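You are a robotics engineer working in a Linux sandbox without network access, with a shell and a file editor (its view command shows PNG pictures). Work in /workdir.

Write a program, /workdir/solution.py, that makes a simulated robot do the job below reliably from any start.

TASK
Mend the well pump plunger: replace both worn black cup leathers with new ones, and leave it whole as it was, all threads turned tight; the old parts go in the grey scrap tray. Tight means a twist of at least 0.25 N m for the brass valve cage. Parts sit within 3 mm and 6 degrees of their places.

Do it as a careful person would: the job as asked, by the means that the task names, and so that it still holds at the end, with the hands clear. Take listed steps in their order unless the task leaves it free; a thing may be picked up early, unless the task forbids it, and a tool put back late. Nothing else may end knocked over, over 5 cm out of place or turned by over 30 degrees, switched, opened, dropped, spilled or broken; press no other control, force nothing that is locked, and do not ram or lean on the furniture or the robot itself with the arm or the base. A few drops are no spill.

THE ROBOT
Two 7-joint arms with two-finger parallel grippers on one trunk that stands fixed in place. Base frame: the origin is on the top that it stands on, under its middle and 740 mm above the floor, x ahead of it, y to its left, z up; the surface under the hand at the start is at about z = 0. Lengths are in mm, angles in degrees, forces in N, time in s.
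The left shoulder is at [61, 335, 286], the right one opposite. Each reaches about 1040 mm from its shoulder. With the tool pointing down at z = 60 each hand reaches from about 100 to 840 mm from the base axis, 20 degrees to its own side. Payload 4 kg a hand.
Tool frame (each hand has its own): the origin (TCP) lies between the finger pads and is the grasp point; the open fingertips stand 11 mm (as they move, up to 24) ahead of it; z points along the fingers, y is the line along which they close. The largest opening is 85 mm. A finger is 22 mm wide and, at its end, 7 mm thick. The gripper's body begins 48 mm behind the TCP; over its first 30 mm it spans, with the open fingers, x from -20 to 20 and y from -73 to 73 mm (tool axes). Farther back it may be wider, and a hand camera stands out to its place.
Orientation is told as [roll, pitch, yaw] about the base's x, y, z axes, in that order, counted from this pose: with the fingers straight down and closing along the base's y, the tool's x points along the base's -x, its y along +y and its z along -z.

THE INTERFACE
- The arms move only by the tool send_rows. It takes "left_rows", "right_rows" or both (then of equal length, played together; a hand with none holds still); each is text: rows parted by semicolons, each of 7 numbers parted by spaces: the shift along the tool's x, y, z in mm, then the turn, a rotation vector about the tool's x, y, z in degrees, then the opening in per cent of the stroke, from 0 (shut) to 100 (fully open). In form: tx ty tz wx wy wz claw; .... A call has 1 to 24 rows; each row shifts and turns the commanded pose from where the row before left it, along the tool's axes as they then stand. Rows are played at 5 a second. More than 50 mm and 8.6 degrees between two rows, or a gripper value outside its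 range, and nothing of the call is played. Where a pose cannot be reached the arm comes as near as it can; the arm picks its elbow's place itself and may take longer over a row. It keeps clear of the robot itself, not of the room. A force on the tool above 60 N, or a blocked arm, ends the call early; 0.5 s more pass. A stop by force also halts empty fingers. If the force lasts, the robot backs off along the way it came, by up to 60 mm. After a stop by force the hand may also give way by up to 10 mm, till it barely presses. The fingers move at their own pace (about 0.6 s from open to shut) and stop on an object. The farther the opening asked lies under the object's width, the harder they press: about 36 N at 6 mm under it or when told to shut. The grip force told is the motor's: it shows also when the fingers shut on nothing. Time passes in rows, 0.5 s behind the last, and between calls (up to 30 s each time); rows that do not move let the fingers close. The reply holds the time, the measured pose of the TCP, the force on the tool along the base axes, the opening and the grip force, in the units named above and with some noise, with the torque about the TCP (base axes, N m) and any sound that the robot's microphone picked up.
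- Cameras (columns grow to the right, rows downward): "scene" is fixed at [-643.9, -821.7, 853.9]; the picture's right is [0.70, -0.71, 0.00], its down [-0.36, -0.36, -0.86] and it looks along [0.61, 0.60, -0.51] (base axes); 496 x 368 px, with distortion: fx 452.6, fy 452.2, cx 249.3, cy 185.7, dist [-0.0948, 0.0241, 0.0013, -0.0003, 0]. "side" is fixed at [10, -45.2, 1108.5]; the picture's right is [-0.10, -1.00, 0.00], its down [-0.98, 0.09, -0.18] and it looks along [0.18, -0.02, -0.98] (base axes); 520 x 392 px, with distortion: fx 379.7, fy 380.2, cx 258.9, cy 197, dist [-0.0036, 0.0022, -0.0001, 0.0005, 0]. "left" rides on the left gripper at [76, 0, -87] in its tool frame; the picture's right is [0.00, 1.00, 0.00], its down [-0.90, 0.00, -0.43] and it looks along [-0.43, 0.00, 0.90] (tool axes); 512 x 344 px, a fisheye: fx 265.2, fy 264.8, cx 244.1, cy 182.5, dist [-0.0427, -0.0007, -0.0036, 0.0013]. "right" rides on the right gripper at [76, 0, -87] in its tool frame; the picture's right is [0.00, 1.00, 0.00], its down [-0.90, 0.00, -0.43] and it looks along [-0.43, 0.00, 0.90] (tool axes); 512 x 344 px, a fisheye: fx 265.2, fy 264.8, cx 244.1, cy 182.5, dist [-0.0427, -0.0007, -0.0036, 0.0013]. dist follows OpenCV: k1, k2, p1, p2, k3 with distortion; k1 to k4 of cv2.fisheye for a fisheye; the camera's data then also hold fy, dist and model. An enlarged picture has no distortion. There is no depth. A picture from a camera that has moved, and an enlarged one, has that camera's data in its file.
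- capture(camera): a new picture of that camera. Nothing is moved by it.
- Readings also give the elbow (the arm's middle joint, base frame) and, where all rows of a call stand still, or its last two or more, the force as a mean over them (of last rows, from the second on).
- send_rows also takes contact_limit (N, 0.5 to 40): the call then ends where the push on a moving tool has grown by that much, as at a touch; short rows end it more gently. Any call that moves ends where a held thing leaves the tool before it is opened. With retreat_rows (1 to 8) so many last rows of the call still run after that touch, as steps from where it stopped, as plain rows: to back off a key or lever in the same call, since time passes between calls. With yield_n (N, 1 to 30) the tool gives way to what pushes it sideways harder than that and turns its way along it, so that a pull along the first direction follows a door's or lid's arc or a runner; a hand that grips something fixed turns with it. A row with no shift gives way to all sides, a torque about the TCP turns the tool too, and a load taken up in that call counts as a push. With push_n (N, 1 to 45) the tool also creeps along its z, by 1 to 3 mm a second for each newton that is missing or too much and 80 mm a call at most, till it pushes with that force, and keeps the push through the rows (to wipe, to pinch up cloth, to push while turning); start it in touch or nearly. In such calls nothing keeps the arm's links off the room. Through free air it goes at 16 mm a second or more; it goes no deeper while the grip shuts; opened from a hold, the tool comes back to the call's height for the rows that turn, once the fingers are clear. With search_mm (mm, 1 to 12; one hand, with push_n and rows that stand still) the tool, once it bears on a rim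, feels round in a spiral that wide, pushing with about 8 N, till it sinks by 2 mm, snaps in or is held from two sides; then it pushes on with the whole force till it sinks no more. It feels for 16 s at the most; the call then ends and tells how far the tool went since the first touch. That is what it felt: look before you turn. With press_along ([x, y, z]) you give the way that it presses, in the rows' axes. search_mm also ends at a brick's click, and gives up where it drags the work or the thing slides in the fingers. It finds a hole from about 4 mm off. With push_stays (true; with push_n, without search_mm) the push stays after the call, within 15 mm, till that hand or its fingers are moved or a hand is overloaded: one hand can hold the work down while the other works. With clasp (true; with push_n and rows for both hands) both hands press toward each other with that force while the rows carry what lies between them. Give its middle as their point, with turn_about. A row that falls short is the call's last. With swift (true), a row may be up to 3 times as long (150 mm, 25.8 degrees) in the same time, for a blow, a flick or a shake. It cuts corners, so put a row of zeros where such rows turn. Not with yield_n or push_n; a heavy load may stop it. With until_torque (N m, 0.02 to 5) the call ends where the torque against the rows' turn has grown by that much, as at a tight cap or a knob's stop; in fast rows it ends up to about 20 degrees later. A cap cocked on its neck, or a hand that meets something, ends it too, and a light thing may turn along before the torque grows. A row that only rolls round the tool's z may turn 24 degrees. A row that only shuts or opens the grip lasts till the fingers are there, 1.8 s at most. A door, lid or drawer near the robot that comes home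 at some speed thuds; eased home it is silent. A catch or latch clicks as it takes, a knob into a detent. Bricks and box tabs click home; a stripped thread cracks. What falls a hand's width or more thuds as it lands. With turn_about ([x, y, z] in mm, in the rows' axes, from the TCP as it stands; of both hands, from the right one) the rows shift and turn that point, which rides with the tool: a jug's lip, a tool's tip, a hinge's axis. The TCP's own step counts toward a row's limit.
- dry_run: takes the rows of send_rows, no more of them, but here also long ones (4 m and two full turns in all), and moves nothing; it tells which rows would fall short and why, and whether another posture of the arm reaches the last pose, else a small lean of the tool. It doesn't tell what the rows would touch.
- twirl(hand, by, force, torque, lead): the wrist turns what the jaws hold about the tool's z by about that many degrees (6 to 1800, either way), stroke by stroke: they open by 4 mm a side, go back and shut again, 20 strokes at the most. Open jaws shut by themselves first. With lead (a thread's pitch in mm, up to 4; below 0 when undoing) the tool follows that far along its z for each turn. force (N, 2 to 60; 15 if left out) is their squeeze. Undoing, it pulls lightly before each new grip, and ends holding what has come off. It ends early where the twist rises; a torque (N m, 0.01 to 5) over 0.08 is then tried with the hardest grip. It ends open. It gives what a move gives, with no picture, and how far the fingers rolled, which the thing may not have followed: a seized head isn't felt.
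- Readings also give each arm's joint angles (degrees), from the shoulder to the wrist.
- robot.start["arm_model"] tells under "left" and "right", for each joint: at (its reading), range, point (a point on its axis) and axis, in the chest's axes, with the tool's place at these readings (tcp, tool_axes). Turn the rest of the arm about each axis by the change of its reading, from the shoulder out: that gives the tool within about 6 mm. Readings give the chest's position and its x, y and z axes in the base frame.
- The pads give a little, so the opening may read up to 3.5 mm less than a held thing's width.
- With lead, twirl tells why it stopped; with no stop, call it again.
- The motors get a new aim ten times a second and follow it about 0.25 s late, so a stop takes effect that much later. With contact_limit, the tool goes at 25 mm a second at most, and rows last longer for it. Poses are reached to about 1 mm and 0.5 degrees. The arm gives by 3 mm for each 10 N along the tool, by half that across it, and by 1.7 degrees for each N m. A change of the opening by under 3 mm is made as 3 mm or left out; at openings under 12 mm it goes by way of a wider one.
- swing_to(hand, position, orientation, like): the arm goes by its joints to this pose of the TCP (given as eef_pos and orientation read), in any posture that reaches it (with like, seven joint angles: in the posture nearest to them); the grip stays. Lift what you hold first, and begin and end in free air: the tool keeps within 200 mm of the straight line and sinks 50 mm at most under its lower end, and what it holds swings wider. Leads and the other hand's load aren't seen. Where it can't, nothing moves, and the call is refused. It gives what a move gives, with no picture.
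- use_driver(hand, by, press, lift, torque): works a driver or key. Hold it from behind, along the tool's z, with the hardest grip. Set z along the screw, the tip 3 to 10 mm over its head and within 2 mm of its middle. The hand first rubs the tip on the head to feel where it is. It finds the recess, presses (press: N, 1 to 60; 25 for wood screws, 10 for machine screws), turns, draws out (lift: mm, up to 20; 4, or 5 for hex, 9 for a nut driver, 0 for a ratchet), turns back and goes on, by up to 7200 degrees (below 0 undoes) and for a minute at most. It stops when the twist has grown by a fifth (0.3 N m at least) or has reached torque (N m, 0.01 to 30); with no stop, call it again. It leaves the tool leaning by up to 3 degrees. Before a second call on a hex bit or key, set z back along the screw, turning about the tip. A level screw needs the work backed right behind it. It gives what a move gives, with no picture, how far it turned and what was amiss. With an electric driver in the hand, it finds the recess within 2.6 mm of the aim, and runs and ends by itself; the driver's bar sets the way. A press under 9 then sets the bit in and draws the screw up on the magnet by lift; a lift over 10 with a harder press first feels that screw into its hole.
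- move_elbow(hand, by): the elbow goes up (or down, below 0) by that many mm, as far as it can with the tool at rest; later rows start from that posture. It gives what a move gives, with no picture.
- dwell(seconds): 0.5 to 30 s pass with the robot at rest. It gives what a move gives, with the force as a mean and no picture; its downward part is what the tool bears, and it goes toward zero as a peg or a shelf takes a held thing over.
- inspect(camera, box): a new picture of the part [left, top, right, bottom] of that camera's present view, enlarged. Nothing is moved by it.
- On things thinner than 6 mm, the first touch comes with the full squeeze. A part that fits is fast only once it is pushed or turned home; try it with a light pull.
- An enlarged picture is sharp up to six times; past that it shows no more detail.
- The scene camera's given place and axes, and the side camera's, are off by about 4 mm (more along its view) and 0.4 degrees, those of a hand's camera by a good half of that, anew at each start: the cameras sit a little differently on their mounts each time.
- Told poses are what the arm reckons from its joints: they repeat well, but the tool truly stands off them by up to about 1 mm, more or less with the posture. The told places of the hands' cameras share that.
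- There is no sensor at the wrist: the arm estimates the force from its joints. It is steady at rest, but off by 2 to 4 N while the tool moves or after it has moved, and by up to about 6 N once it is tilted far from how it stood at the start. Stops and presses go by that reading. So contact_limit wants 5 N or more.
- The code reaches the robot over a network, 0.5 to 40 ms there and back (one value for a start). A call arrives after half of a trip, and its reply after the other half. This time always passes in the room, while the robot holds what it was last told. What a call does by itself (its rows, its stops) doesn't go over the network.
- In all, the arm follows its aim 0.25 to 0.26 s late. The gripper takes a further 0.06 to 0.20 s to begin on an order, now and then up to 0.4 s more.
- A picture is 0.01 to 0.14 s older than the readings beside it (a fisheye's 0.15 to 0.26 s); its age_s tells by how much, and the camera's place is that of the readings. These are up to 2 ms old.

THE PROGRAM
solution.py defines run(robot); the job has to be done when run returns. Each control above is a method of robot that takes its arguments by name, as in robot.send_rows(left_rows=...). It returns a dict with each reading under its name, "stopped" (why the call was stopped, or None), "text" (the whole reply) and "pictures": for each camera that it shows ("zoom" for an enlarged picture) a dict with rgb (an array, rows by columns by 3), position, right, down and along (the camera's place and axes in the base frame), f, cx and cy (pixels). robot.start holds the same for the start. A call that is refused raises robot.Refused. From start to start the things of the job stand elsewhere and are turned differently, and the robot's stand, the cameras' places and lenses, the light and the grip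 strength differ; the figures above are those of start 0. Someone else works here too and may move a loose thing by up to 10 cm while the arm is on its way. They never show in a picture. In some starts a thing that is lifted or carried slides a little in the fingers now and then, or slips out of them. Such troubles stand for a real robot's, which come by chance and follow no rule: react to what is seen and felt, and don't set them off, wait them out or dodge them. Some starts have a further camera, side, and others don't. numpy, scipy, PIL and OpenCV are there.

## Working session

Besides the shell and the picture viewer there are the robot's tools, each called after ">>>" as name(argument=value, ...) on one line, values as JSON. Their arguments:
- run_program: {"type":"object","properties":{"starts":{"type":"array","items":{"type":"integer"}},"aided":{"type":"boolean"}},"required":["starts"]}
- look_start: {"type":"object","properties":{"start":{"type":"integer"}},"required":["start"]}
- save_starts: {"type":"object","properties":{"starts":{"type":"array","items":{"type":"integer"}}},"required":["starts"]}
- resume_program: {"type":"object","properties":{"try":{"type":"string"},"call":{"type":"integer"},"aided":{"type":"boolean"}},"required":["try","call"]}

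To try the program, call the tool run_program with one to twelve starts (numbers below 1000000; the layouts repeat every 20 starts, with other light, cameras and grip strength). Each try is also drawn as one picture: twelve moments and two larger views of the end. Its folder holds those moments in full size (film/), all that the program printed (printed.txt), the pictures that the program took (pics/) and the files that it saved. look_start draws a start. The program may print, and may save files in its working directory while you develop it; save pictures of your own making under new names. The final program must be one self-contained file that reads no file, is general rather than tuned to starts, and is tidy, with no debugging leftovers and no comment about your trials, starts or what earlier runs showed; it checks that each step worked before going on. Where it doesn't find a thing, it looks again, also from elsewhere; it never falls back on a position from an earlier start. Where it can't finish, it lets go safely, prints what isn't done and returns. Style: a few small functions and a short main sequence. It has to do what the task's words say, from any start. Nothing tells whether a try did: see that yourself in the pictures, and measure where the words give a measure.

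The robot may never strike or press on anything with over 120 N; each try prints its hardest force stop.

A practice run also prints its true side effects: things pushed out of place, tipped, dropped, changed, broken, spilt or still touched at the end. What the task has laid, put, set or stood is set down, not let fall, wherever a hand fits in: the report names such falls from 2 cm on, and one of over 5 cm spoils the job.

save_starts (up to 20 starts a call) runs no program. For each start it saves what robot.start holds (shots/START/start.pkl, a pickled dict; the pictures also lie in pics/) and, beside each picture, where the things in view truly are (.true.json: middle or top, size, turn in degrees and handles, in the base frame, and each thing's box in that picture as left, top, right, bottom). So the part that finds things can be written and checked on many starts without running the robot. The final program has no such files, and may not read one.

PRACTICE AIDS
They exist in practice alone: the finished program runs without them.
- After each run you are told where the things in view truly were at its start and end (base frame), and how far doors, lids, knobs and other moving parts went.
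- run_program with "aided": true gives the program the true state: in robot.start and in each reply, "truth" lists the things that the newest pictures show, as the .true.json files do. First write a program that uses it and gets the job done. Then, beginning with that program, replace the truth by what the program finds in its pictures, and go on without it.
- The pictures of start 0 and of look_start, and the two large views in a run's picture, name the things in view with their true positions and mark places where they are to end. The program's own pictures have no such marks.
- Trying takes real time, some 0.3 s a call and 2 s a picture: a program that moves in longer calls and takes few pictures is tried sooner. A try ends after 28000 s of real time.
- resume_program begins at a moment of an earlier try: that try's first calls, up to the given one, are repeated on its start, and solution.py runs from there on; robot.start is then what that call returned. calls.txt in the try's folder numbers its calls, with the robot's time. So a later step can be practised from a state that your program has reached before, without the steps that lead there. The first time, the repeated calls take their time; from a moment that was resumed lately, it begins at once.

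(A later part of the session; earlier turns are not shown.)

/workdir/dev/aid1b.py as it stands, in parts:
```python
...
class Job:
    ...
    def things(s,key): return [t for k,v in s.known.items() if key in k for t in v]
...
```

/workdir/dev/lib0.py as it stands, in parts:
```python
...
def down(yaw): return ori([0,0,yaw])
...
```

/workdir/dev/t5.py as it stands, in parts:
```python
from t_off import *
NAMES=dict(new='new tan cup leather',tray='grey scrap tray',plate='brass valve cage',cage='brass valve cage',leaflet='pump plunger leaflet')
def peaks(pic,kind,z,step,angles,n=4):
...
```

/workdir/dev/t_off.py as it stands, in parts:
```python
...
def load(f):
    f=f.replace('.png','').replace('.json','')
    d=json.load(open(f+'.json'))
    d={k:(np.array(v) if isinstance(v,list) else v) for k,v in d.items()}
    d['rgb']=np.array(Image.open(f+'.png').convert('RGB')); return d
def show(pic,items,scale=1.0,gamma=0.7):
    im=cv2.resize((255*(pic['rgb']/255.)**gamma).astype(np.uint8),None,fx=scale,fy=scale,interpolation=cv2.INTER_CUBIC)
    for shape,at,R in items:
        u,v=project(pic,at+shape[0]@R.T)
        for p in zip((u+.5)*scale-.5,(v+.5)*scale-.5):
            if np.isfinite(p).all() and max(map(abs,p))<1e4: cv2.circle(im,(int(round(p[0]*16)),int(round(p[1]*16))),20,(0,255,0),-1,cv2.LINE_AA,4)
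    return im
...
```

View /workdir/pics/a.png

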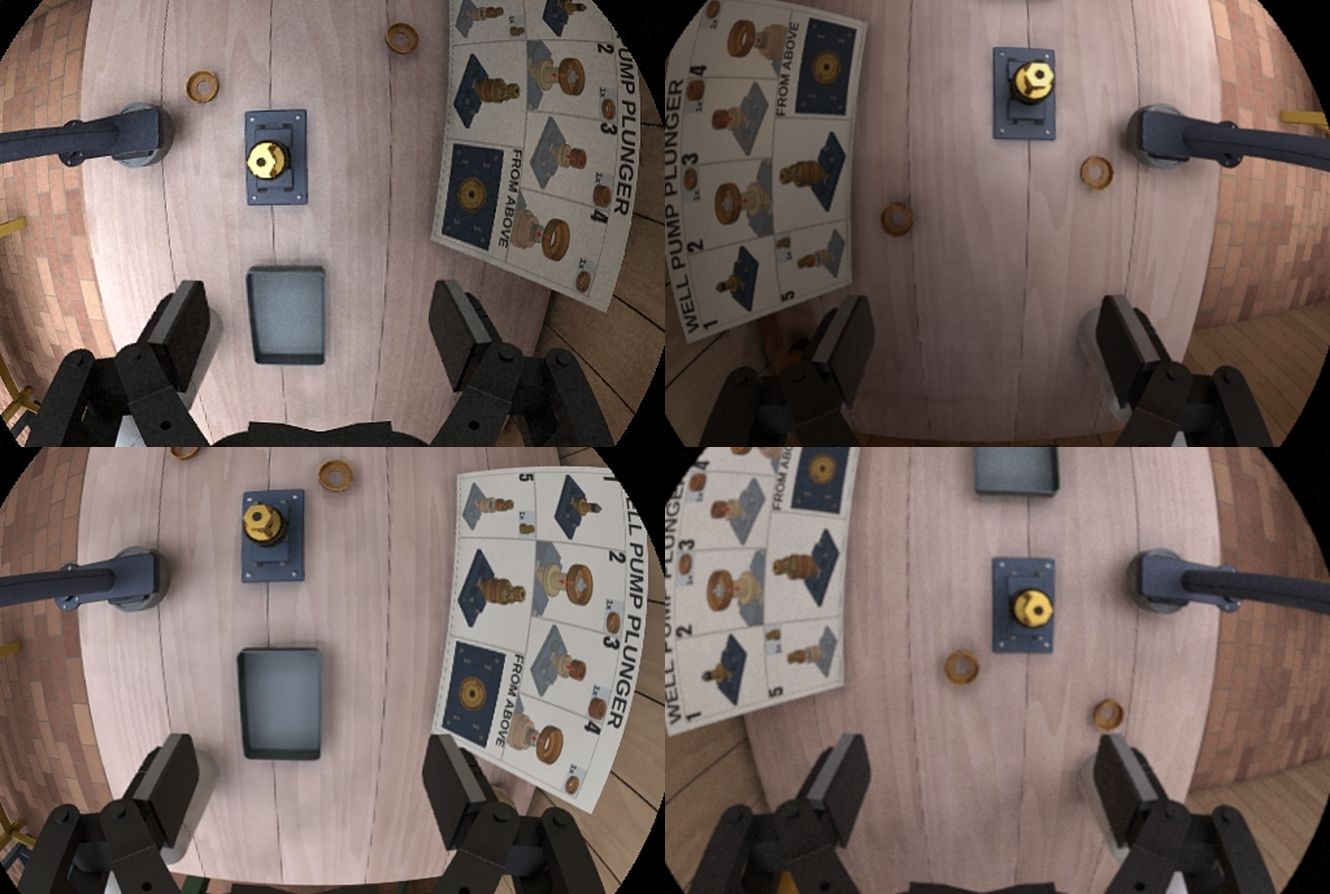

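View /workdir/pics/b.png

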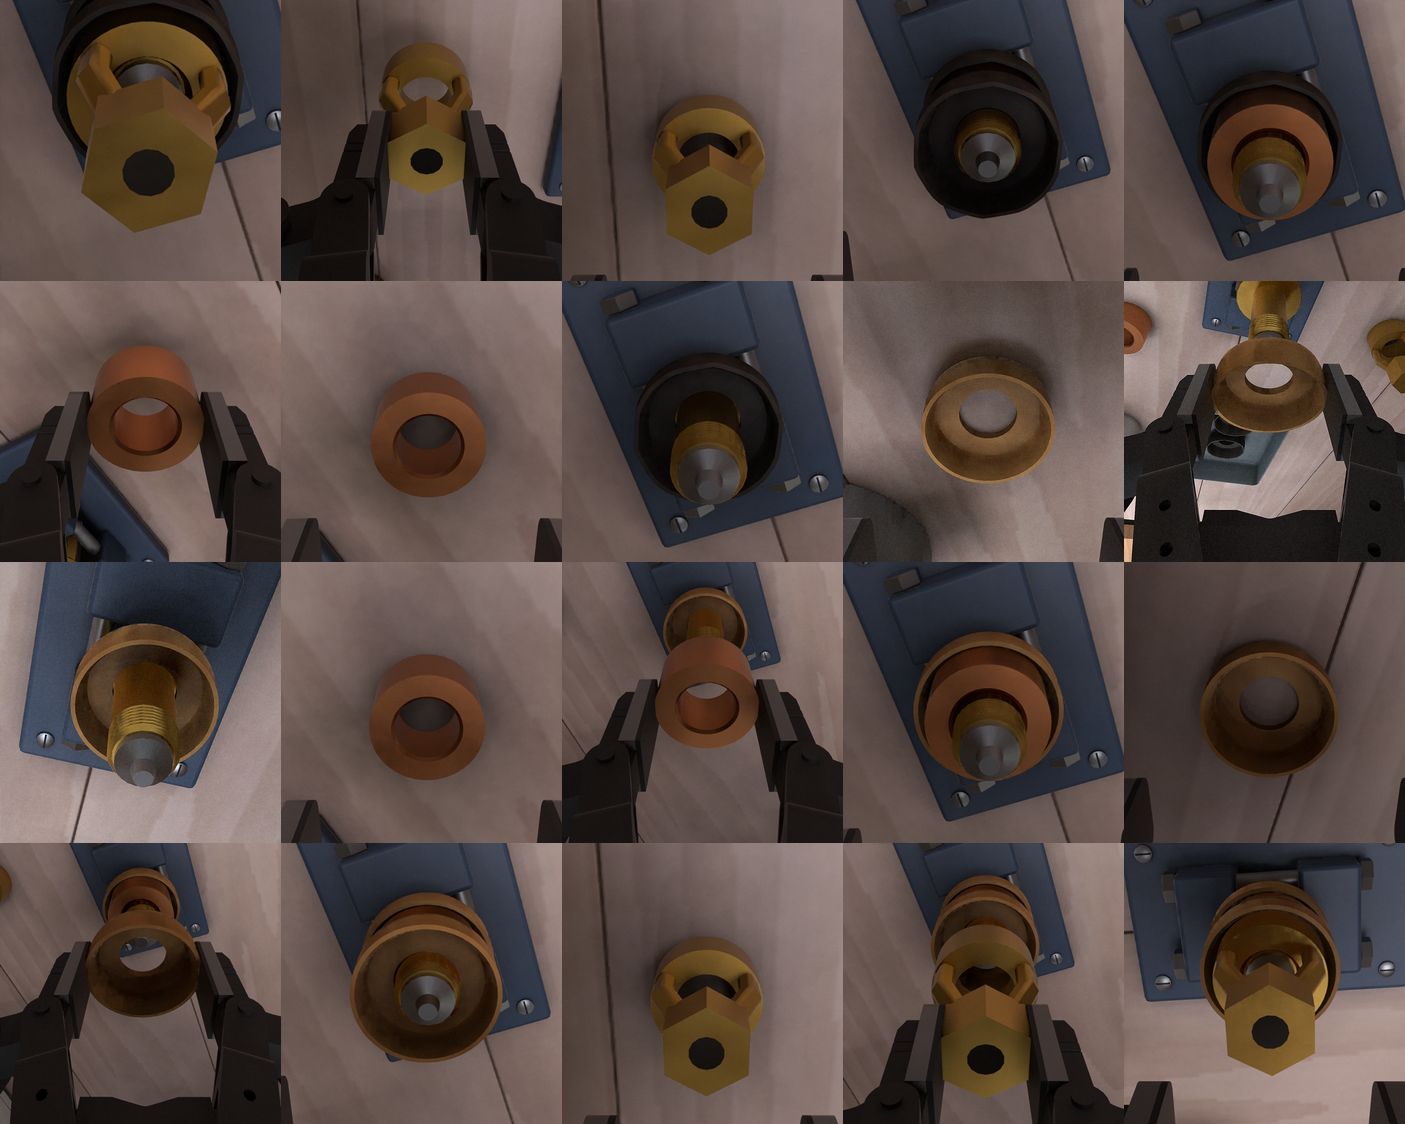

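```bash
cd /workdir && tail -32 runs/009_start0/printed.txt | cut -c1-260; echo; tail -22 runs/009_start7/printed.txt | cut -c1-260; python3 - <<'E'
import pickle
for s in (0,5,13):
    d=pickle.load(open(f'shots/{s}/start.pkl','rb'))
    print(list(d))
    m=d['arm_model']['left']
    print(m if s==0 else [j['point'] for j in m['joints']][:2] if 'joints' in m else list(m))
print({k:(v if k!='rgb' else v.shape) for k,v in d['pictures']['left'].items()})
E
```

```text
l press    t=385.9 p=[210.7, -49.8, 150.6] o=[0.0, 0.3, -168.4] F=[-0.8, 0.9, 1.0] M=[0.1, -0.15, 0.03] w=26.0 g=28.7 q=[106, 32, 55, 109, -32, 56, -48] 
l screw    t=388.6 p=[209.4, -50.0, 150.0] o=[-0.4, -0.3, 11.3] F=[-4.9, 3.2, 0.1] M=[-0.08, -0.07, -0.03] w=26.0 g=28.9 q=[24, 52, -80, 106, 55, 72, 48] 
      TRUTH brass valve cage [([210.0, -50.0, 112.0], -19.0, 0)]
l go       t=389.8 p=[211.1, -50.2, 151.0] o=[0.1, -0.1, 11.7] F=[-1.2, 0.3, -0.4] M=[0.0, -0.16, 0.01] w=44.4 g=0.1 q=[24, 52, -80, 106, 54, 72, 48] 
l back     t=392.6 p=[210.7, -50.6, 151.0] o=[0.0, 0.4, -168.3] F=[0.6, 0.1, -0.4] M=[-0.03, 0.15, 0.03] w=44.4 g=0.0 q=[106, 32, 56, 109, -32, 56, -48] 
l grip     t=394.2 p=[210.6, -50.0, 150.9] o=[-0.1, 0.3, -168.3] F=[0.7, 0.0, 0.0] M=[0.05, 0.17, 0.07] w=26.0 g=35.7 q=[106, 32, 55, 109, -32, 56, -48] 
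l press    t=395.0 p=[210.6, -50.0, 150.9] o=[-0.1, 0.3, -168.3] F=[0.3, 0.4, 2.6] M=[0.05, 0.14, 0.07] w=26.0 g=35.6 q=[106, 32, 55, 109, -32, 56, -48] 
l screw    t=397.7 p=[209.4, -49.8, 150.2] o=[-0.4, -0.4, 11.2] F=[-4.0, 3.1, -0.2] M=[-0.19, -0.15, 0.0] w=26.0 g=36.3 q=[24, 52, -80, 106, 55, 72, 48] 
      TRUTH brass valve cage [([210.0, -50.0, 111.0], 161.0, 0)]
l go       t=398.9 p=[210.9, -49.8, 150.8] o=[0.0, -0.2, 11.7] F=[0.1, 0.1, -0.5] M=[-0.1, -0.1, -0.01] w=44.4 g=0.1 q=[24, 52, -80, 106, 54, 72, 48] 
l back     t=401.6 p=[210.4, -50.7, 151.4] o=[0.3, 0.0, -168.2] F=[-1.7, 0.2, -1.0] M=[0.02, -0.17, -0.04] w=44.4 g=0.1 q=[106, 32, 56, 109, -32, 56, -48] 
l grip     t=402.7 p=[210.8, -50.0, 151.3] o=[0.0, 0.4, -168.3] F=[-2.1, 1.0, -0.2] M=[0.16, -0.36, -0.08] w=26.0 g=28.6 q=[107, 32, 56, 109, -32, 56, -48] 
l press    t=403.4 p=[210.7, -50.0, 151.3] o=[0.0, 0.4, -168.3] F=[-1.8, 0.9, 2.0] M=[0.21, -0.19, -0.01] w=26.0 g=28.9 q=[106, 32, 56, 109, -32, 56, -48] 
l screw    t=406.6 p=[209.3, -50.0, 150.3] o=[-0.3, -0.4, 11.5] F=[-3.1, 3.3, 1.6] M=[-0.25, 0.02, 0.13] w=26.0 g=28.8 q=[24, 52, -80, 106, 55, 72, 48] 
      TRUTH brass valve cage [([210.0, -50.0, 110.0], -18.0, 0)]
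l go       t=407.9 p=[210.8, -50.0, 151.4] o=[0.1, -0.1, 11.5] F=[0.0, 1.0, -0.4] M=[-0.12, 0.07, 0.06] w=44.4 g=0.0 q=[24, 52, -80, 106, 54, 73, 48] 
l back     t=410.6 p=[210.0, -50.1, 150.9] o=[0.1, 0.1, -168.0] F=[0.3, -0.4, -2.0] M=[0.0, 0.12, 0.0] w=44.4 g=0.0 q=[106, 32, 56, 109, -32, 56, -48] 
l grip     t=412.2 p=[210.0, -50.0, 150.7] o=[0.1, 0.2, -168.5] F=[0.4, -0.2, -1.7] M=[-0.17, -0.14, 0.04] w=26.0 g=35.7 q=[106, 32, 55, 109, -32, 56, -48] 
l press    t=412.9 p=[210.0, -50.0, 150.7] o=[0.1, 0.1, -168.5] F=[-1.0, 1.0, 2.7] M=[0.16, -0.02, 0.09] w=26.0 g=35.7 q=[106, 32, 55, 109, -32, 56, -48] 
l screw    t=415.6 p=[210.2, -50.0, 150.1] o=[-0.4, -0.6, 11.5] F=[-2.9, 1.7, -1.6] M=[0.02, -0.26, 0.25] w=26.0 g=35.2 q=[24, 52, -80, 106, 55, 72, 48] 
      TRUTH new tan cup leather [([210.0, -50.0, 56.0], -132.0, 0), ([211.0, -50.0, 84.0], 80.0, 0)]
      TRUTH brass valve cage [([210.0, -50.0, 109.0], 162.0, 0)]
l go       t=416.8 p=[210.1, -49.9, 151.1] o=[0.0, -0.3, 11.4] F=[-0.5, -0.5, -2.3] M=[0.09, -0.11, 0.05] w=44.4 g=0.1 q=[24, 52, -80, 106, 55, 73, 48] 
l back     t=419.7 p=[210.7, -50.7, 150.9] o=[0.1, 0.1, -168.5] F=[0.1, 1.4, -1.5] M=[-0.16, 0.01, 0.11] w=44.4 g=0.2 q=[106, 32, 55, 109, -32, 56, -48] 
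l grip     t=420.8 p=[210.6, -50.1, 150.7] o=[-0.2, 0.1, -168.5] F=[0.2, 1.0, -0.9] M=[-0.09, 0.06, 0.11] w=26.0 g=28.6 q=[106, 32, 55, 108, -32, 56, -48] 
l press    t=421.5 p=[210.6, -50.1, 150.7] o=[-0.1, 0.2, -168.5] F=[-0.5, 1.6, 2.4] M=[0.05, 0.06, 0.14] w=26.0 g=28.7 q=[106, 32, 55, 108, -32, 56, -48] 
l screw    t=422.5 p=[210.4, -50.1, 150.3] o=[-0.2, 0.3, -179.9] F=[0.4, 0.6, -0.9] M=[-0.15, 0.14, -0.13] w=26.4 g=30.4 q=[101, 29, 46, 108, -26, 53, -43] ['stopped in row 2 (left hand): the torque grew by the amount asked; the commanded pose is now the measu
l tight    t=423.2 p=[210.3, -50.1, 150.3] o=[-0.3, 0.4, 178.8] F=[0.3, 0.8, -0.2] M=[-0.21, 0.1, 0.21] w=26.0 g=29.1 q=[101, 29, 46, 108, -25, 53, -42] 
l tight    t=423.9 p=[210.6, -50.1, 150.3] o=[-0.2, 0.4, 177.6] F=[0.5, 0.5, -0.7] M=[-0.18, 0.11, 0.65] w=26.0 g=28.6 q=[100, 29, 45, 108, -25, 53, -41] 
l grip     t=424.9 p=[210.3, -50.2, 151.2] o=[-0.2, 0.4, 176.2] F=[0.1, 0.4, -0.6] M=[-0.05, -0.02, -0.1] w=44.4 g=0.1 q=[100, 29, 45, 108, -25, 53, -40] 
l go       t=425.9 p=[210.0, -50.5, 201.0] o=[-0.2, 0.4, 176.2] F=[-1.2, 0.6, -1.9] M=[-0.08, -0.2, -0.09] w=44.4 g=0.1 q=[102, 24, 47, 104, -20, 60, -44] 
l zoom     t=427.0 p=[210.2, -50.5, 200.6] o=[-0.2, 0.4, 176.2] F=[-1.1, 0.6, -2.0] M=[-0.1, -0.19, -0.11] w=44.4 g=0.0 q=[102, 24, 47, 104, -20, 60, -44] 

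l grip     t=437.0 p=[210.3, 50.5, 150.4] o=[0.1, 0.5, -162.1] F=[-0.4, -1.5, -1.5] M=[-0.13, -0.02, 0.02] w=25.9 g=27.9 q=[98, 17, 44, 124, -17, 44, -60] 
l press    t=437.8 p=[210.3, 50.4, 150.4] o=[0.1, 0.5, -162.1] F=[-0.9, 0.7, 2.0] M=[-0.1, -0.1, 0.05] w=25.9 g=27.9 q=[98, 17, 44, 124, -17, 44, -60] 
l screw    t=440.6 p=[209.4, 50.1, 149.8] o=[-0.6, -0.3, 17.9] F=[-1.3, -0.8, 1.5] M=[-0.06, 0.15, 0.06] w=25.9 g=28.1 q=[8, 47, -87, 122, 53, 67, 41] 
      TRUTH brass valve cage [([210.0, 50.0, 110.0], 168.0, 0)]
l go       t=441.9 p=[210.1, 50.5, 150.3] o=[-0.2, -0.1, 18.4] F=[0.9, -0.2, 0.3] M=[0.02, 0.21, -0.05] w=44.3 g=0.0 q=[8, 47, -87, 122, 53, 67, 41] 
l back     t=444.6 p=[210.0, 50.6, 150.5] o=[0.2, 0.2, -161.8] F=[1.3, 0.3, 0.3] M=[-0.07, 0.19, -0.01] w=44.3 g=0.1 q=[97, 17, 44, 125, -17, 44, -60] 
l grip     t=445.9 p=[210.2, 50.4, 150.4] o=[0.2, 0.3, -161.9] F=[1.3, -0.3, 0.5] M=[-0.1, 0.16, -0.04] w=25.9 g=26.9 q=[97, 17, 44, 124, -17, 44, -60] 
l press    t=446.6 p=[210.2, 50.3, 150.4] o=[0.2, 0.3, -161.9] F=[1.0, 0.6, 3.5] M=[0.0, 0.0, -0.05] w=25.9 g=27.7 q=[97, 17, 44, 124, -17, 44, -60] 
l screw    t=449.3 p=[209.8, 50.3, 149.6] o=[-0.7, -0.4, 18.5] F=[-1.7, -0.4, 2.4] M=[-0.23, 0.1, 0.14] w=25.9 g=27.7 q=[8, 47, -88, 122, 53, 67, 40] 
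      TRUTH new tan cup leather [([210.0, 49.0, 56.0], -14.0, 0), ([210.0, 49.0, 84.0], 57.0, 0)]
      TRUTH brass valve cage [([210.0, 50.0, 109.0], -11.0, 0)]
l go       t=450.6 p=[210.6, 50.7, 150.7] o=[-0.2, -0.2, 17.9] F=[0.4, -0.5, 0.5] M=[0.05, 0.05, -0.01] w=44.3 g=0.0 q=[8, 47, -88, 122, 53, 68, 41] 
l back     t=453.4 p=[210.4, 50.0, 150.5] o=[0.2, 0.4, -161.7] F=[0.7, 0.3, -0.3] M=[-0.06, 0.09, -0.01] w=44.3 g=0.0 q=[97, 17, 44, 124, -17, 44, -61] 
l grip     t=454.4 p=[210.0, 50.3, 150.4] o=[0.2, 0.3, -161.7] F=[-1.0, -0.5, -0.6] M=[-0.32, 0.11, -0.21] w=25.9 g=27.5 q=[97, 17, 44, 125, -17, 44, -61] 
l press    t=455.1 p=[210.0, 50.3, 150.4] o=[0.2, 0.3, -161.7] F=[-0.8, 0.6, 2.0] M=[-0.12, -0.15, 0.12] w=25.9 g=27.8 q=[97, 17, 44, 125, -17, 44, -61] 
l screw    t=456.0 p=[210.0, 50.1, 150.1] o=[-0.2, 0.3, -170.2] F=[1.4, -1.9, -0.7] M=[0.28, 0.15, -0.08] w=25.9 g=28.5 q=[92, 16, 38, 124, -14, 44, -55] ['stopped in row 2 (left hand): the torque grew by the amount asked; the commanded pose is now the measure
l tight    t=456.8 p=[210.1, 50.2, 150.1] o=[0.0, 0.4, -171.1] F=[0.4, -0.1, 0.1] M=[0.02, 0.13, 0.46] w=25.9 g=27.7 q=[92, 16, 38, 124, -14, 43, -55] 
l tight    t=457.5 p=[210.2, 50.3, 150.1] o=[0.0, 0.4, -173.0] F=[0.3, 0.0, -0.4] M=[-0.04, 0.17, 0.48] w=25.9 g=27.8 q=[92, 16, 37, 124, -14, 43, -53] 
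l tight    t=458.2 p=[210.3, 50.3, 150.1] o=[0.0, 0.4, -174.9] F=[0.0, -0.2, -0.2] M=[-0.1, 0.13, 0.71] w=25.9 g=27.8 q=[92, 16, 36, 124, -13, 43, -52] 
l grip     t=459.4 p=[210.3, 50.3, 150.0] o=[0.0, 0.4, -175.9] F=[0.8, -0.2, -0.4] M=[-0.02, 0.09, 0.01] w=44.3 g=0.1 q=[91, 16, 36, 124, -13, 43, -50] 
l go       t=460.3 p=[210.0, 50.6, 200.9] o=[0.2, 0.4, -175.9] F=[1.1, -1.8, -1.0] M=[0.24, 0.15, -0.01] w=44.3 g=0.1 q=[94, 10, 38, 120, -7, 53, -57] 
l zoom     t=461.4 p=[209.7, 50.9, 200.5] o=[0.0, 0.4, -175.9] F=[1.3, -2.0, -0.9] M=[0.23, 0.2, -0.01] w=44.3 g=0.1 q=[94, 10, 38, 119, -7, 53, -57] 
['stopped', 'text', 't', 'left_eef_pos', 'left_orientation', 'left_wrist_force', 'left_moment', 'left_opening', 'left_grasp_force', 'left_joint angles', 'left_elbow', 'right_eef_pos', 'right_orientation', 'right_wrist_force', 'right_moment', 'right_opening', 'right_grasp_force', 'right_joint angles', 'right_elbow', 'chest position', 'chest axes', 'pictures', 'arm_model']
{'at': [15.04, 9.38, -25.03, 87.92, 3.96, 83.58, 139.74], 'range': [[-175.0, 175.0], [-126.0, 126.0], [-175.0, 175.0], [2.0, 145.0], [-175.0, 175.0], [-117.0, 117.0], [-175.0, 175.0]], 'point': [[60.0, 330.0, -128.3], [61.4, 335.2, 0.0], [96.2, 332.5, 207.6], [125.2, 318.7, 415.6], [279.3, 180.0, 392.8], [359.5, 111.9, 381.0], [359.4, 111.7, 213.5]], 'axis': [[0.0, 0.0, -1.0], [0.2595, 0.9657, 0.0], [0.1573, -0.0423, 0.9866], [0.6383, 0.7667, -0.0689], [0.7588, -0.6417, -0.1116], [0.6457, 0.7636, -0.0003], [-0.0001, -0.0003, -1.0]], 'slides': [False, False, False, False, False, False, False], 'tcp': [359.4, 111.7, 71.5], 'tool_axes': [[-1.0, -0.0006, 0.0001], [-0.0006, 1.0, -0.0003], [-0.0001, -0.0003, -1.0]]}
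['stopped', 'text', 't', 'left_eef_pos', 'left_orientation', 'left_wrist_force', 'left_moment', 'left_opening', 'left_grasp_force', 'left_joint angles', 'left_elbow', 'right_eef_pos', 'right_orientation', 'right_wrist_force', 'right_moment', 'right_opening', 'right_grasp_force', 'right_joint angles', 'right_elbow', 'chest position', 'chest axes', 'pictures', 'arm_model']
['at', 'range', 'point', 'axis', 'slides', 'tcp', 'tool_axes']
['stopped', 'text', 't', 'left_eef_pos', 'left_orientation', 'left_wrist_force', 'left_moment', 'left_opening', 'left_grasp_force', 'left_joint angles', 'left_elbow', 'right_eef_pos', 'right_orientation', 'right_wrist_force', 'right_moment', 'right_opening', 'right_grasp_force', 'right_joint angles', 'right_elbow', 'chest position', 'chest axes', 'pictures', 'arm_model']
['at', 'range', 'point', 'axis', 'slides', 'tcp', 'tool_axes']
{'position': array([385.7, 287.3, 436.9]), 'right': array([-4.0e-04,  1.0e+00,  1.1e-03]), 'down': array([ 9.020e-01, -1.000e-04,  4.317e-01]), 'along': array([ 0.4317,  0.0011, -0.902 ]), 'f': 265.2, 'cx': 244.1, 'cy': 182.5, 'fy': 264.8, 'dist': array([-0.0427, -0.0007, -0.0036,  0.0013]), 'model': 'fisheye', 'age_s': 0.239, 'rgb': (344, 512, 3)}
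```

```bash
cd /workdir && grep -n -E "undo|pull|back " runs/009_start0/printed.txt | head -30 | cut -c1-200; grep -n -B3 -A12 -E "left the tool" runs/009_start9/printed.txt | cut -c1-280; cat runs/009_start0/pics/013_zoom.json
```

```text
36:l undo     t=59.5 p=[210.5, -49.8, 146.0] o=[0.1, 0.1, -180.0] F=[-0.4, 1.6, 0.6] M=[0.14, -0.3, -0.12] w=26.0 g=29.7 q=[114, 42, 74, 109, -46, 65, -23] 
40:l back     t=63.6 p=[210.5, -50.2, 145.9] o=[-0.2, 0.0, -0.1] F=[0.2, 0.0, 0.3] M=[0.06, 0.04, 0.1] w=44.4 g=0.1 q=[28, 41, -63, 106, 42, 60, 72] 
42:l undo     t=67.4 p=[210.1, -49.9, 147.1] o=[0.2, 0.0, -179.5] F=[0.5, 0.9, -1.4] M=[0.14, -0.09, 0.05] w=26.0 g=31.9 q=[114, 42, 74, 109, -46, 65, -23] 
45:l back     t=71.2 p=[210.1, -49.9, 146.8] o=[0.0, -0.2, 0.0] F=[0.5, -0.3, -1.2] M=[0.0, 0.08, -0.07] w=44.4 g=0.0 q=[28, 41, -63, 106, 42, 60, 71] 
47:l undo     t=75.0 p=[210.4, -49.9, 147.9] o=[0.2, 0.1, -179.6] F=[2.1, 3.6, -2.0] M=[0.02, -0.1, -0.09] w=26.0 g=28.8 q=[114, 42, 74, 109, -46, 65, -23] 
50:l back     t=79.6 p=[210.4, -50.0, 148.0] o=[0.0, -0.2, 0.0] F=[-1.3, 0.0, -0.4] M=[0.07, -0.23, 0.08] w=44.4 g=0.1 q=[28, 40, -63, 106, 42, 60, 72] 
52:l undo     t=83.4 p=[210.3, -49.7, 148.9] o=[0.2, 0.1, -179.6] F=[0.2, 3.2, -0.4] M=[-0.1, -0.32, -0.06] w=26.0 g=28.7 q=[114, 42, 74, 109, -45, 65, -23] 
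55:l back     t=87.6 p=[210.6, -50.1, 148.5] o=[0.0, 0.0, -0.3] F=[-1.6, -0.5, -1.6] M=[0.2, -0.18, -0.01] w=44.4 g=0.0 q=[28, 40, -63, 106, 42, 60, 72] 
57:l undo     t=91.4 p=[210.1, -49.8, 149.7] o=[0.2, -0.1, -179.9] F=[-0.5, 1.8, -1.5] M=[-0.01, -0.14, -0.05] w=26.0 g=28.6 q=[114, 42, 74, 109, -45, 65, -23] 
59:l back     t=95.4 p=[210.9, -49.9, 149.1] o=[0.0, -0.1, 0.2] F=[-2.0, 0.9, -1.1] M=[-0.1, -0.35, 0.02] w=44.4 g=0.1 q=[28, 40, -63, 106, 42, 60, 72] 
61:l undo     t=99.2 p=[210.4, -50.0, 150.6] o=[0.1, 0.1, -179.6] F=[2.1, 3.1, -1.2] M=[0.14, -0.14, -0.06] w=26.0 g=32.1 q=[115, 42, 74, 109, -45, 65, -23] 
64:l back     t=103.7 p=[210.8, -50.1, 150.6] o=[-0.2, -0.1, 0.0] F=[0.0, -1.1, -2.1] M=[0.15, 0.0, -0.05] w=44.4 g=0.1 q=[28, 40, -63, 106, 42, 60, 72] 
66:l undo     t=107.5 p=[210.8, -49.9, 151.3] o=[0.2, 0.2, -179.6] F=[2.5, 3.0, 0.0] M=[-0.07, -0.15, 0.04] w=26.0 g=28.9 q=[115, 42, 74, 109, -45, 65, -23] 
69:l back     t=112.0 p=[210.3, -50.2, 150.9] o=[-0.1, 0.1, -0.1] F=[-0.6, -1.4, -0.1] M=[0.32, -0.08, 0.04] w=44.4 g=0.0 q=[28, 40, -63, 106, 41, 60, 72] 
71:l undo     t=115.8 p=[210.2, -50.0, 151.9] o=[0.1, 0.1, -179.4] F=[-0.4, 4.8, 0.9] M=[0.03, -0.05, -0.1] w=26.0 g=32.3 q=[115, 42, 74, 109, -45, 65, -24] 
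73:l pull     t=116.5 p=[210.2, -49.9, 152.0] o=[0.1, 0.1, -179.7] F=[0.0, 0.3, -9.5] M=[-0.03, -0.05, -0.05] w=26.0 g=32.4 q=[115, 42, 74, 109, -45, 65, -24] 
75:l back     t=120.6 p=[210.2, -50.5, 151.5] o=[-0.1, 0.1, -0.3] F=[-0.8, -0.7, -0.5] M=[0.13, -0.09, 0.05] w=44.4 g=0.1 q=[28, 40, -63, 106, 41, 61, 72] 
77:l undo     t=124.4 p=[210.2, -50.0, 153.1] o=[0.2, 0.0, -179.5] F=[0.2, 3.8, 1.0] M=[0.08, -0.12, -0.11] w=26.0 g=28.9 q=[115, 42, 74, 109, -45, 66, -24] 
79:l pull     t=125.2 p=[210.2, -50.0, 153.2] o=[0.1, 0.0, -179.7] F=[0.4, -0.2, -9.7] M=[0.02, -0.2, -0.02] w=26.0 g=28.2 q=[115, 42, 74, 109, -45, 66, -24] 
81:l back     t=128.6 p=[210.8, -50.5, 152.4] o=[-0.2, -0.1, -0.1] F=[-2.1, 0.6, -0.2] M=[-0.05, -0.27, 0.04] w=44.4 g=0.1 q=[28, 40, -63, 106, 41, 60, 72] 
83:l undo     t=132.5 p=[210.5, -50.2, 154.2] o=[0.2, 0.2, -179.6] F=[1.1, 1.4, 0.8] M=[0.2, -0.41, -0.01] w=26.0 g=32.3 q=[115, 42, 74, 109, -45, 66, -24] 
85:l pull     t=133.2 p=[209.7, -50.4, 156.8] o=[0.3, 0.1, -179.9] F=[-1.1, 0.7, -2.4] M=[-0.09, -0.17, -0.01] w=26.0 g=32.3 q=[115, 41, 74, 109, -44, 66, -24] 
277:l back     t=338.7 p=[210.0, -50.8, 153.1] o=[0.2, 0.2, -168.5] F=[-0.9, -1.2, -0.5] M=[0.24, -0.06, 0.04] w=44.4 g=0.0 q=[107, 32, 56, 108, -32, 56, -48] 
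283:l back     t=347.3 p=[209.9, -50.3, 152.6] o=[0.0, 0.1, -168.5] F=[-0.8, 0.9, -0.2] M=[0.0, -0.18, 0.04] w=44.4 g=0.0 q=[106, 32, 56, 108, -32, 56, -48] 
289:l back     t=355.3 p=[209.8, -50.0, 151.8] o=[0.1, 0.1, -168.0] F=[0.2, 0.0, -0.4] M=[0.01, -0.04, 0.0] w=44.4 g=0.2 q=[107, 32, 56, 109, -32, 56, -48] 
295:l back     t=365.1 p=[209.9, -50.8, 152.0] o=[0.1, 0.0, -168.2] F=[-0.2, -0.4, -1.4] M=[0.06, 0.04, -0.06] w=44.4 g=0.0 q=[106, 32, 56, 108, -32, 56, -48] 
301:l back     t=375.1 p=[210.8, -50.7, 150.9] o=[0.2, 0.2, -168.3] F=[-1.0, 0.5, -0.9] M=[-0.15, -0.16, -0.02] w=44.4 g=0.1 q=[106, 32, 56, 109, -32, 56, -48] 
306:l back     t=384.0 p=[210.2, -50.4, 150.7] o=[0.0, 0.3, -168.4] F=[-1.5, 0.0, -1.1] M=[-0.02, -0.15, 0.02] w=44.4 g=0.1 q=[106, 32, 56, 109, -32, 56, -48] 
312:l back     t=392.6 p=[210.7, -50.6, 151.0] o=[0.0, 0.4, -168.3] F=[0.6, 0.1, -0.4] M=[-0.03, 0.15, 0.03] w=44.4 g=0.0 q=[106, 32, 56, 109, -32, 56, -48] 
318:l back     t=401.6 p=[210.4, -50.7, 151.4] o=[0.3, 0.0, -168.2] F=[-1.7, 0.2, -1.0] M=[0.02, -0.17, -0.04] w=44.4 g=0.1 q=[106, 32, 56, 109, -32, 56, -48] 
234-l grip     t=286.3 p=[188.1, 316.6, 24.4] o=[-0.1, -30.0, 134.7] F=[-0.6, -2.4, 2.3] M=[0.22, -0.16, -0.1] w=50.7 g=32.9 q=[33, 40, 7, 141, 11, 28, 8] ['stops so far: 1, the hardest at 60 N']
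235-l lift     t=288.0 p=[187.9, 317.1, 140.7] o=[-0.1, -30.0, 134.7] F=[0.5, -2.2, -0.8] M=[0.43, -0.11, -0.16] w=50.7 g=33.3 q=[32, 17, 6, 136, 10, 56, 12] ['stops so far: 1, the hardest at 60 N']
236-      TRUTH new tan cup leather [([211.0, 51.0, 57.0], 73.0, 0), ([181.0, 324.0, 125.0], 49.0, 0)]
237:l go       t=290.6 p=[200.3, 75.7, 139.2] o=[0.1, -30.0, 69.0] F=[0.2, -0.6, -0.6] M=[0.15, -0.2, -0.01] w=42.1 g=0.0 q=[67, 31, -15, 110, 23, 69, 15] ['heard: thud', 'stops so far: 1, the hardest at 60 N', 'stopped in row 11 (left hand): the held thing left the tool; the com
{"position": [284.1, -34.4, 287.4], "right": [0.2033, -0.9791, 0.001], "down": [-0.8831, -0.183, 0.4322], "along": [-0.4229, -0.0887, -0.9018], "f": 1456.3, "cx": 259.2, "cy": 255.8, "age_s": 0.24}
```

```bash
mkdir -p /workdir/dev && cd /workdir && cat > dev/main.py <<'EOF'
"""Mend the well pump plunger: take it apart, scrap both worn cup leathers and rebuild it with new ones.

Lengths are in mm and angles in degrees. A thing's pose is the middle of its top and its axes.
"""
from collections import namedtuple

import cv2
import numpy as np
from scipy.spatial.transform import Rotation

UP, EYE, DOWN = np.array([0., 0, 1]), np.eye(3), np.diag([-1., 1, -1])
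UPPER_ARM, FOREARM, WRIST = 420.8, 314.3, 309.5
LOWER_CUP, SPACER_TOP, UPPER_CUP, PIN, CAGE_TIGHT, CAGE_LOOSE = 65, 76, 93, 106, 138, 147  # heights on the stem
PITCH = 1.8
TWIST = 0.5  # N m: twice the least that is tight, as the arm only estimates it
HOVER, CARRY, TRAVEL = 80, 116, 200  # the tool over its grasp, a held part's foot, the empty tool


class Unfinished(Exception):
    """A step of the job could not be done."""


# ---------------------------------------------------------------- geometry

def wrap(angle, span=360):
    return (angle + span / 2) % span - span / 2


def turn(axes, angles):
    return Rotation.from_euler(axes, angles, degrees=True).as_matrix()


def attitude(yaw, lean=0):
    """Tool axes with the fingers down, leaning about the line along which they close."""
    return turn('z', yaw) @ DOWN @ turn('y', lean)


def yaw_of(R):
    return np.degrees(np.arctan2(-R[0, 1], R[1, 1]))


def apart(a, b):
    """Distance as seen from above."""
    return np.linalg.norm(np.asarray(a)[..., :2] - np.asarray(b)[..., :2], axis=-1)


def grid(spans, steps):
    """All points within the spans to both sides of zero."""
    lines = [s * np.arange(-(w // s), w // s + 1) for w, s in np.broadcast(spans, steps)]
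    return np.stack(np.meshgrid(*lines), -1).reshape(-1, len(lines))


def outline(corners, each):
    """Points along a closed line, and the same points moved 1 mm along it."""
    corners = np.array(corners, float)
    sides = np.roll(corners, -1, 0) - corners
    points = (corners[:, None] + (np.arange(each)[:, None] + .5) / each * sides[:, None]).reshape(-1, 3)
    return np.stack([points, points + np.repeat(sides / np.linalg.norm(sides, axis=1)[:, None], each, 0)])


def ring(radius, z, sides=40, each=1):
    angles, reach = np.arange(sides) * 2 * np.pi / sides, radius / np.cos(np.pi / sides)
    return outline(np.c_[reach * np.cos(angles), reach * np.sin(angles), np.full(sides, z)], each)


def frame(x, y, z):
    return outline([(-x, -y, z), (x, -y, z), (x, y, z), (-x, y, z)], 16)


def join(*outlines):
    return np.concatenate(outlines, 1)


# ---------------------------------------------------------------- the things

# edges: what a camera sees of it; skin: where its colour lies within tints; body: what is in a hand's way;
# period: the turn after which it looks the same; least: the edge score that counts as seeing it;
# width and pinch: how wide it is, and how far under its top, where the fingertips hold it.
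Kind = namedtuple('Kind', 'name edges skin tints body tall period least width pinch', defaults=(0, 0))
CUP = join(ring(25.4, 0), ring(23.85, 0), ring(11.6, -13))
NEW = Kind('new leather', CUP, ring(19, -10, 12), ((.07, .2, -2), (.6, 1, .4)), ring(25, 0, 20), 17, 0, .45, 50.8, 15)
OLD = Kind('worn leather', CUP, ring(19, -10, 12), ((-.3, -.3, -4), (.2, .3, -.7)), ring(25, 0, 20), 17, 0, .3, 50.8, 15)
SPACER = Kind('spacer', join(ring(20.4, 0), ring(12.7, 0), ring(11.5, -1)), ring(16.5, 0, 12),
              ((.15, .2, -1.6), (.6, .7, .4)), ring(20, 0, 16), 24, 0, .45, 40.7, 8)
CAGE = Kind('valve cage', join(ring(13, 0, 6, 8), ring(5.2, 0, 24), ring(20, -40)), ring(9.5, 0, 12),
            ((-.35, -.1, -2), (.6, 2.5, 2)), ring(20, 0, 16), 58, 60, .33, 26, 15)
TRAY = Kind('scrap tray', frame(59.5, 84.5, 0), ring(45, -30, 12), ((-.4, -.3, -1.6), (-.09, .03, .4)),
            frame(60, 85, 2), 33, 180, .45)
VISE = Kind('vise', frame(45, 70, 0), ring(38, 10, 12), ((-.6, -.6, -2.5), (-.1, -.08, .4)),
            join(frame(45, 70, 2), frame(35, 50, 26), ring(12, PIN - 8, 8)), 8, 180, .6)
ROBOT = np.vstack([join(ring(50, 60), frame(85, 30, 115), ring(30, 600, 20))[0]]
                  + [join(ring(55, 200), ring(65, 400))[0] + (60, y, 0) for y in (330, -330)])

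# The tool's lean while the part is upright, and the part's top in the tool's frame.
Hold = namedtuple('Hold', 'lean offset')


class Thing:
    def __init__(self, kind, top=None, axes=EYE):
        self.kind, self.top, self.axes, self.lost = kind, top, axes, top is None


def planned_hold(kind, lean):
    depth = kind.pinch - 8.8 * abs(np.sin(np.radians(lean)))
    return Hold(lean, 21 * UP + depth * attitude(0, lean)[2])


def tool_pose(top, axes, yaw, hold):
    R = axes @ attitude(yaw, hold.lean)
    return top - R @ hold.offset, R


def clearance(p, R, opening, columns):
    """Least gap between the hand, taken as balls, and columns (x, y, height) that stand on the table."""
    half, tip = opening / 2, np.interp(opening, [26, 48, 60, 85], [23.7, 21.3, 19, 11])
    balls = [(0, 0, -75, 36), (0, 0, -120, 46), (0, 0, -180, 48), (0, 0, -240, 50), (0, 0, -310, 62), (78, 0, -92, 26)]
    for s in 1, -1:
        balls += [(6, s * (half + 3), tip - 5, 6), (-6, s * (half + 3), tip - 5, 6), (0, s * (half + 5), 0, 11),
                  (0, s * (half + 14), -25, 17), (0, s * (half + 10), -55, 22), (55, s * 25, -175, 32)]
    balls = np.array(balls)
    gaps = (p + balls[:, :3] @ R.T)[:, None] - columns
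    gaps[..., 2] = np.maximum(gaps[..., 2], 0)
    return (np.linalg.norm(gaps, axis=2) - balls[:, 3:]).min()


# ---------------------------------------------------------------- seeing

class Picture:
    """A hand camera's picture, in which things are found by their colour and by fitting their edges."""

    def __init__(self, data, shift=0, table_tint=0):
        self.data, self.rgb = data, data['rgb'].astype('f4')
        self.position = data['position'] + shift
        self.axes = np.array([data['right'], data['down'], data['along']])
        red, green, blue = cv2.split(np.log(cv2.GaussianBlur(self.rgb, (0, 0), 1.2) + 2))
        self.tints = np.dstack([red - green, green - blue, green]) - table_tint

    def project(self, points):
        lens = self.data
        x, y, z = np.moveaxis((points - self.position) @ self.axes.T, -1, 0)
        if lens.get('model') == 'fisheye':
            off_axis = np.hypot(x, y) + 1e-9
            angle = np.arctan2(off_axis, z)
            z = off_axis / (angle * np.polyval([*lens['dist'][::-1], 1], angle ** 2))
        return lens['cx'] + lens['f'] * x / z, lens['cy'] + lens.get('fy', lens['f']) * y / z

    def sample(self, image, u, v):
        return cv2.remap(image, u.astype('f4'), v.astype('f4'), cv2.INTER_LINEAR)

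    def edge_field(self, blur):
        """At each pixel the edge's direction, as a doubled angle, weighed by its local contrast."""
        blur = max(blur, .7)
        gy, gx = np.gradient(cv2.GaussianBlur(np.sqrt(self.rgb), (0, 0), blur), axis=(0, 1))
        xx, yy, xy = (gx * gx).sum(2), (gy * gy).sum(2), (gx * gy).sum(2)
        norm = cv2.GaussianBlur(xx + yy, (0, 0), 2 * blur) + 6 * np.median(xx + yy) + 1e-6
        return np.dstack([yy - xx, -2 * xy]) / np.sqrt(norm * (xx + yy + norm))[..., None]

    def scores(self, field, edges, tops):
        """How well the picture's edges run along the given ones, with these moved to each of the tops."""
        result = []
        for chunk in np.array_split(tops, len(tops) // 3000 + 1):
            u, v = self.project(chunk[None, :, None] + edges[:, None])
            way = (u[1] - u[0] + 1j * (v[1] - v[0])) ** 2
            seen = self.sample(field, u[0], v[0])
            result.append(((seen[..., 0] * way.real + seen[..., 1] * way.imag) / (abs(way) + 1e-12)).mean(1))
        return np.concatenate(result)

    def coloured(self, kind, tops, axes=EYE):
        """Whether a thing of this kind would have its own colour at each of the tops."""
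        mask = cv2.inRange(self.tints, *kind.tints)
        return np.concatenate([self.sample(mask, *self.project(chunk[:, None] + kind.skin[0] @ axes.T)).mean(1) > 110
                               for chunk in np.array_split(tops, len(tops) // 30000 + 1)])

    def fit(self, thing, shifts, turns, step=1.5, finest=.1, along=EYE):
        """Best score and pose within the shifts and turns of a thing's pose, searched from coarse to fine."""
        edges, top, axes = thing.kind.edges, thing.top, thing.axes
        spans, size = np.array([*shifts, *turns], float), np.ptp(edges[0], axis=0).max() / 2
        while True:
            field = self.edge_field(step / 2 * self.data['f'] / np.linalg.norm(top - self.position))
            steps = step * np.repeat([1, 57 / size], 3)
            tops = top + grid(spans[:3], steps[:3]) @ along.T
            turned = Rotation.from_rotvec(grid(spans[3:], steps[3:]) @ along.T, degrees=True).as_matrix() @ axes
            table = np.array([self.scores(field, edges @ R.T, tops) for R in turned])
            i, j = np.unravel_index(table.argmax(), table.shape)
            top, axes = tops[j], turned[i]
            if step <= finest:
                return table.max() * self.coloured(thing.kind, top[None], axes)[0], Thing(thing.kind, top, axes)
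            spans, step = np.minimum(spans, 1.6 * steps), step / 2

    def guesses(self, kind, taken):
        """The likeliest poses of a thing of this kind on the table, away from the places already taken."""
        step = 2.5 if kind.width else 5
        tops = grid((400, 600, 0), step) + (250, 0, kind.tall)
        tops = tops[self.coloured(kind, tops)]
        for place in taken:
            tops = tops[apart(tops, place) > 35]
        if not len(tops):
            return
        field = self.edge_field(step / 2 * self.data['f'] / self.position[2])
        turned = [turn('z', yaw) for yaw in np.arange(0, kind.period or 1, 6)]
        table = np.array([self.scores(field, kind.edges @ R.T, tops) for R in turned])
        best = table.max(0)
        for _ in range(4):
            i = best.argmax()
            if best[i] < kind.least / 2:
                return
            yield Thing(kind, tops[i], turned[table[:, i].argmax()])
            best[apart(tops, tops[i]) < 40] = 0


# ---------------------------------------------------------------- moving

class Hand:
    """One arm with its gripper and camera. p and R are the tool's measured place and axes."""

    def __init__(self, robot, name):
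        self.robot, self.name = robot, name
        self.side = 1 if name == 'left' else -1
        self.shoulder = np.array(robot.start['arm_model'][name]['point'][1]) + robot.start['chest position']
        self.read(robot.start)
        self.aimed, self.claw = self.R, 85
        camera = robot.capture(camera=name)['pictures'][name]
        self.mount = Picture({**camera, 'position': self.R.T @ (camera['position'] - self.p),
                              **{axis: self.R.T @ camera[axis] for axis in ('right', 'down', 'along')}})
        self.mount_error, self.table_tint, self.stem = np.zeros(3), 0, None

    def read(self, reply):
        self.p = np.array(reply[self.name + '_eef_pos'], float)
        self.R = turn('xyz', reply[self.name + '_orientation']) @ DOWN
        self.opening, self.twist = reply[self.name + '_opening'], reply[self.name + '_moment'][2]
        return not reply['stopped']

    def rest(self):
        self.read(self.robot.dwell(seconds=.5))

    def azimuth(self, p, R):
        x, y, _ = p - WRIST * R[:, 2] - self.shoulder
        return np.degrees(np.arctan2(y, x))

    def wrist_angle(self, p, R):
        return wrap(180 + self.side * (self.azimuth(p, R) - yaw_of(R)))

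    def yaw_for(self, p, wrist_angle):
        return self.azimuth(p, DOWN) + self.side * (180 - wrist_angle)

    def span(self, p, R):
        return np.linalg.norm(p - WRIST * R[:, 2] - self.shoulder, axis=-1)

    def reaches(self, p, R):
        spans = self.span(np.array([p, (*p[:2], max(p[2], TRAVEL))]), R)
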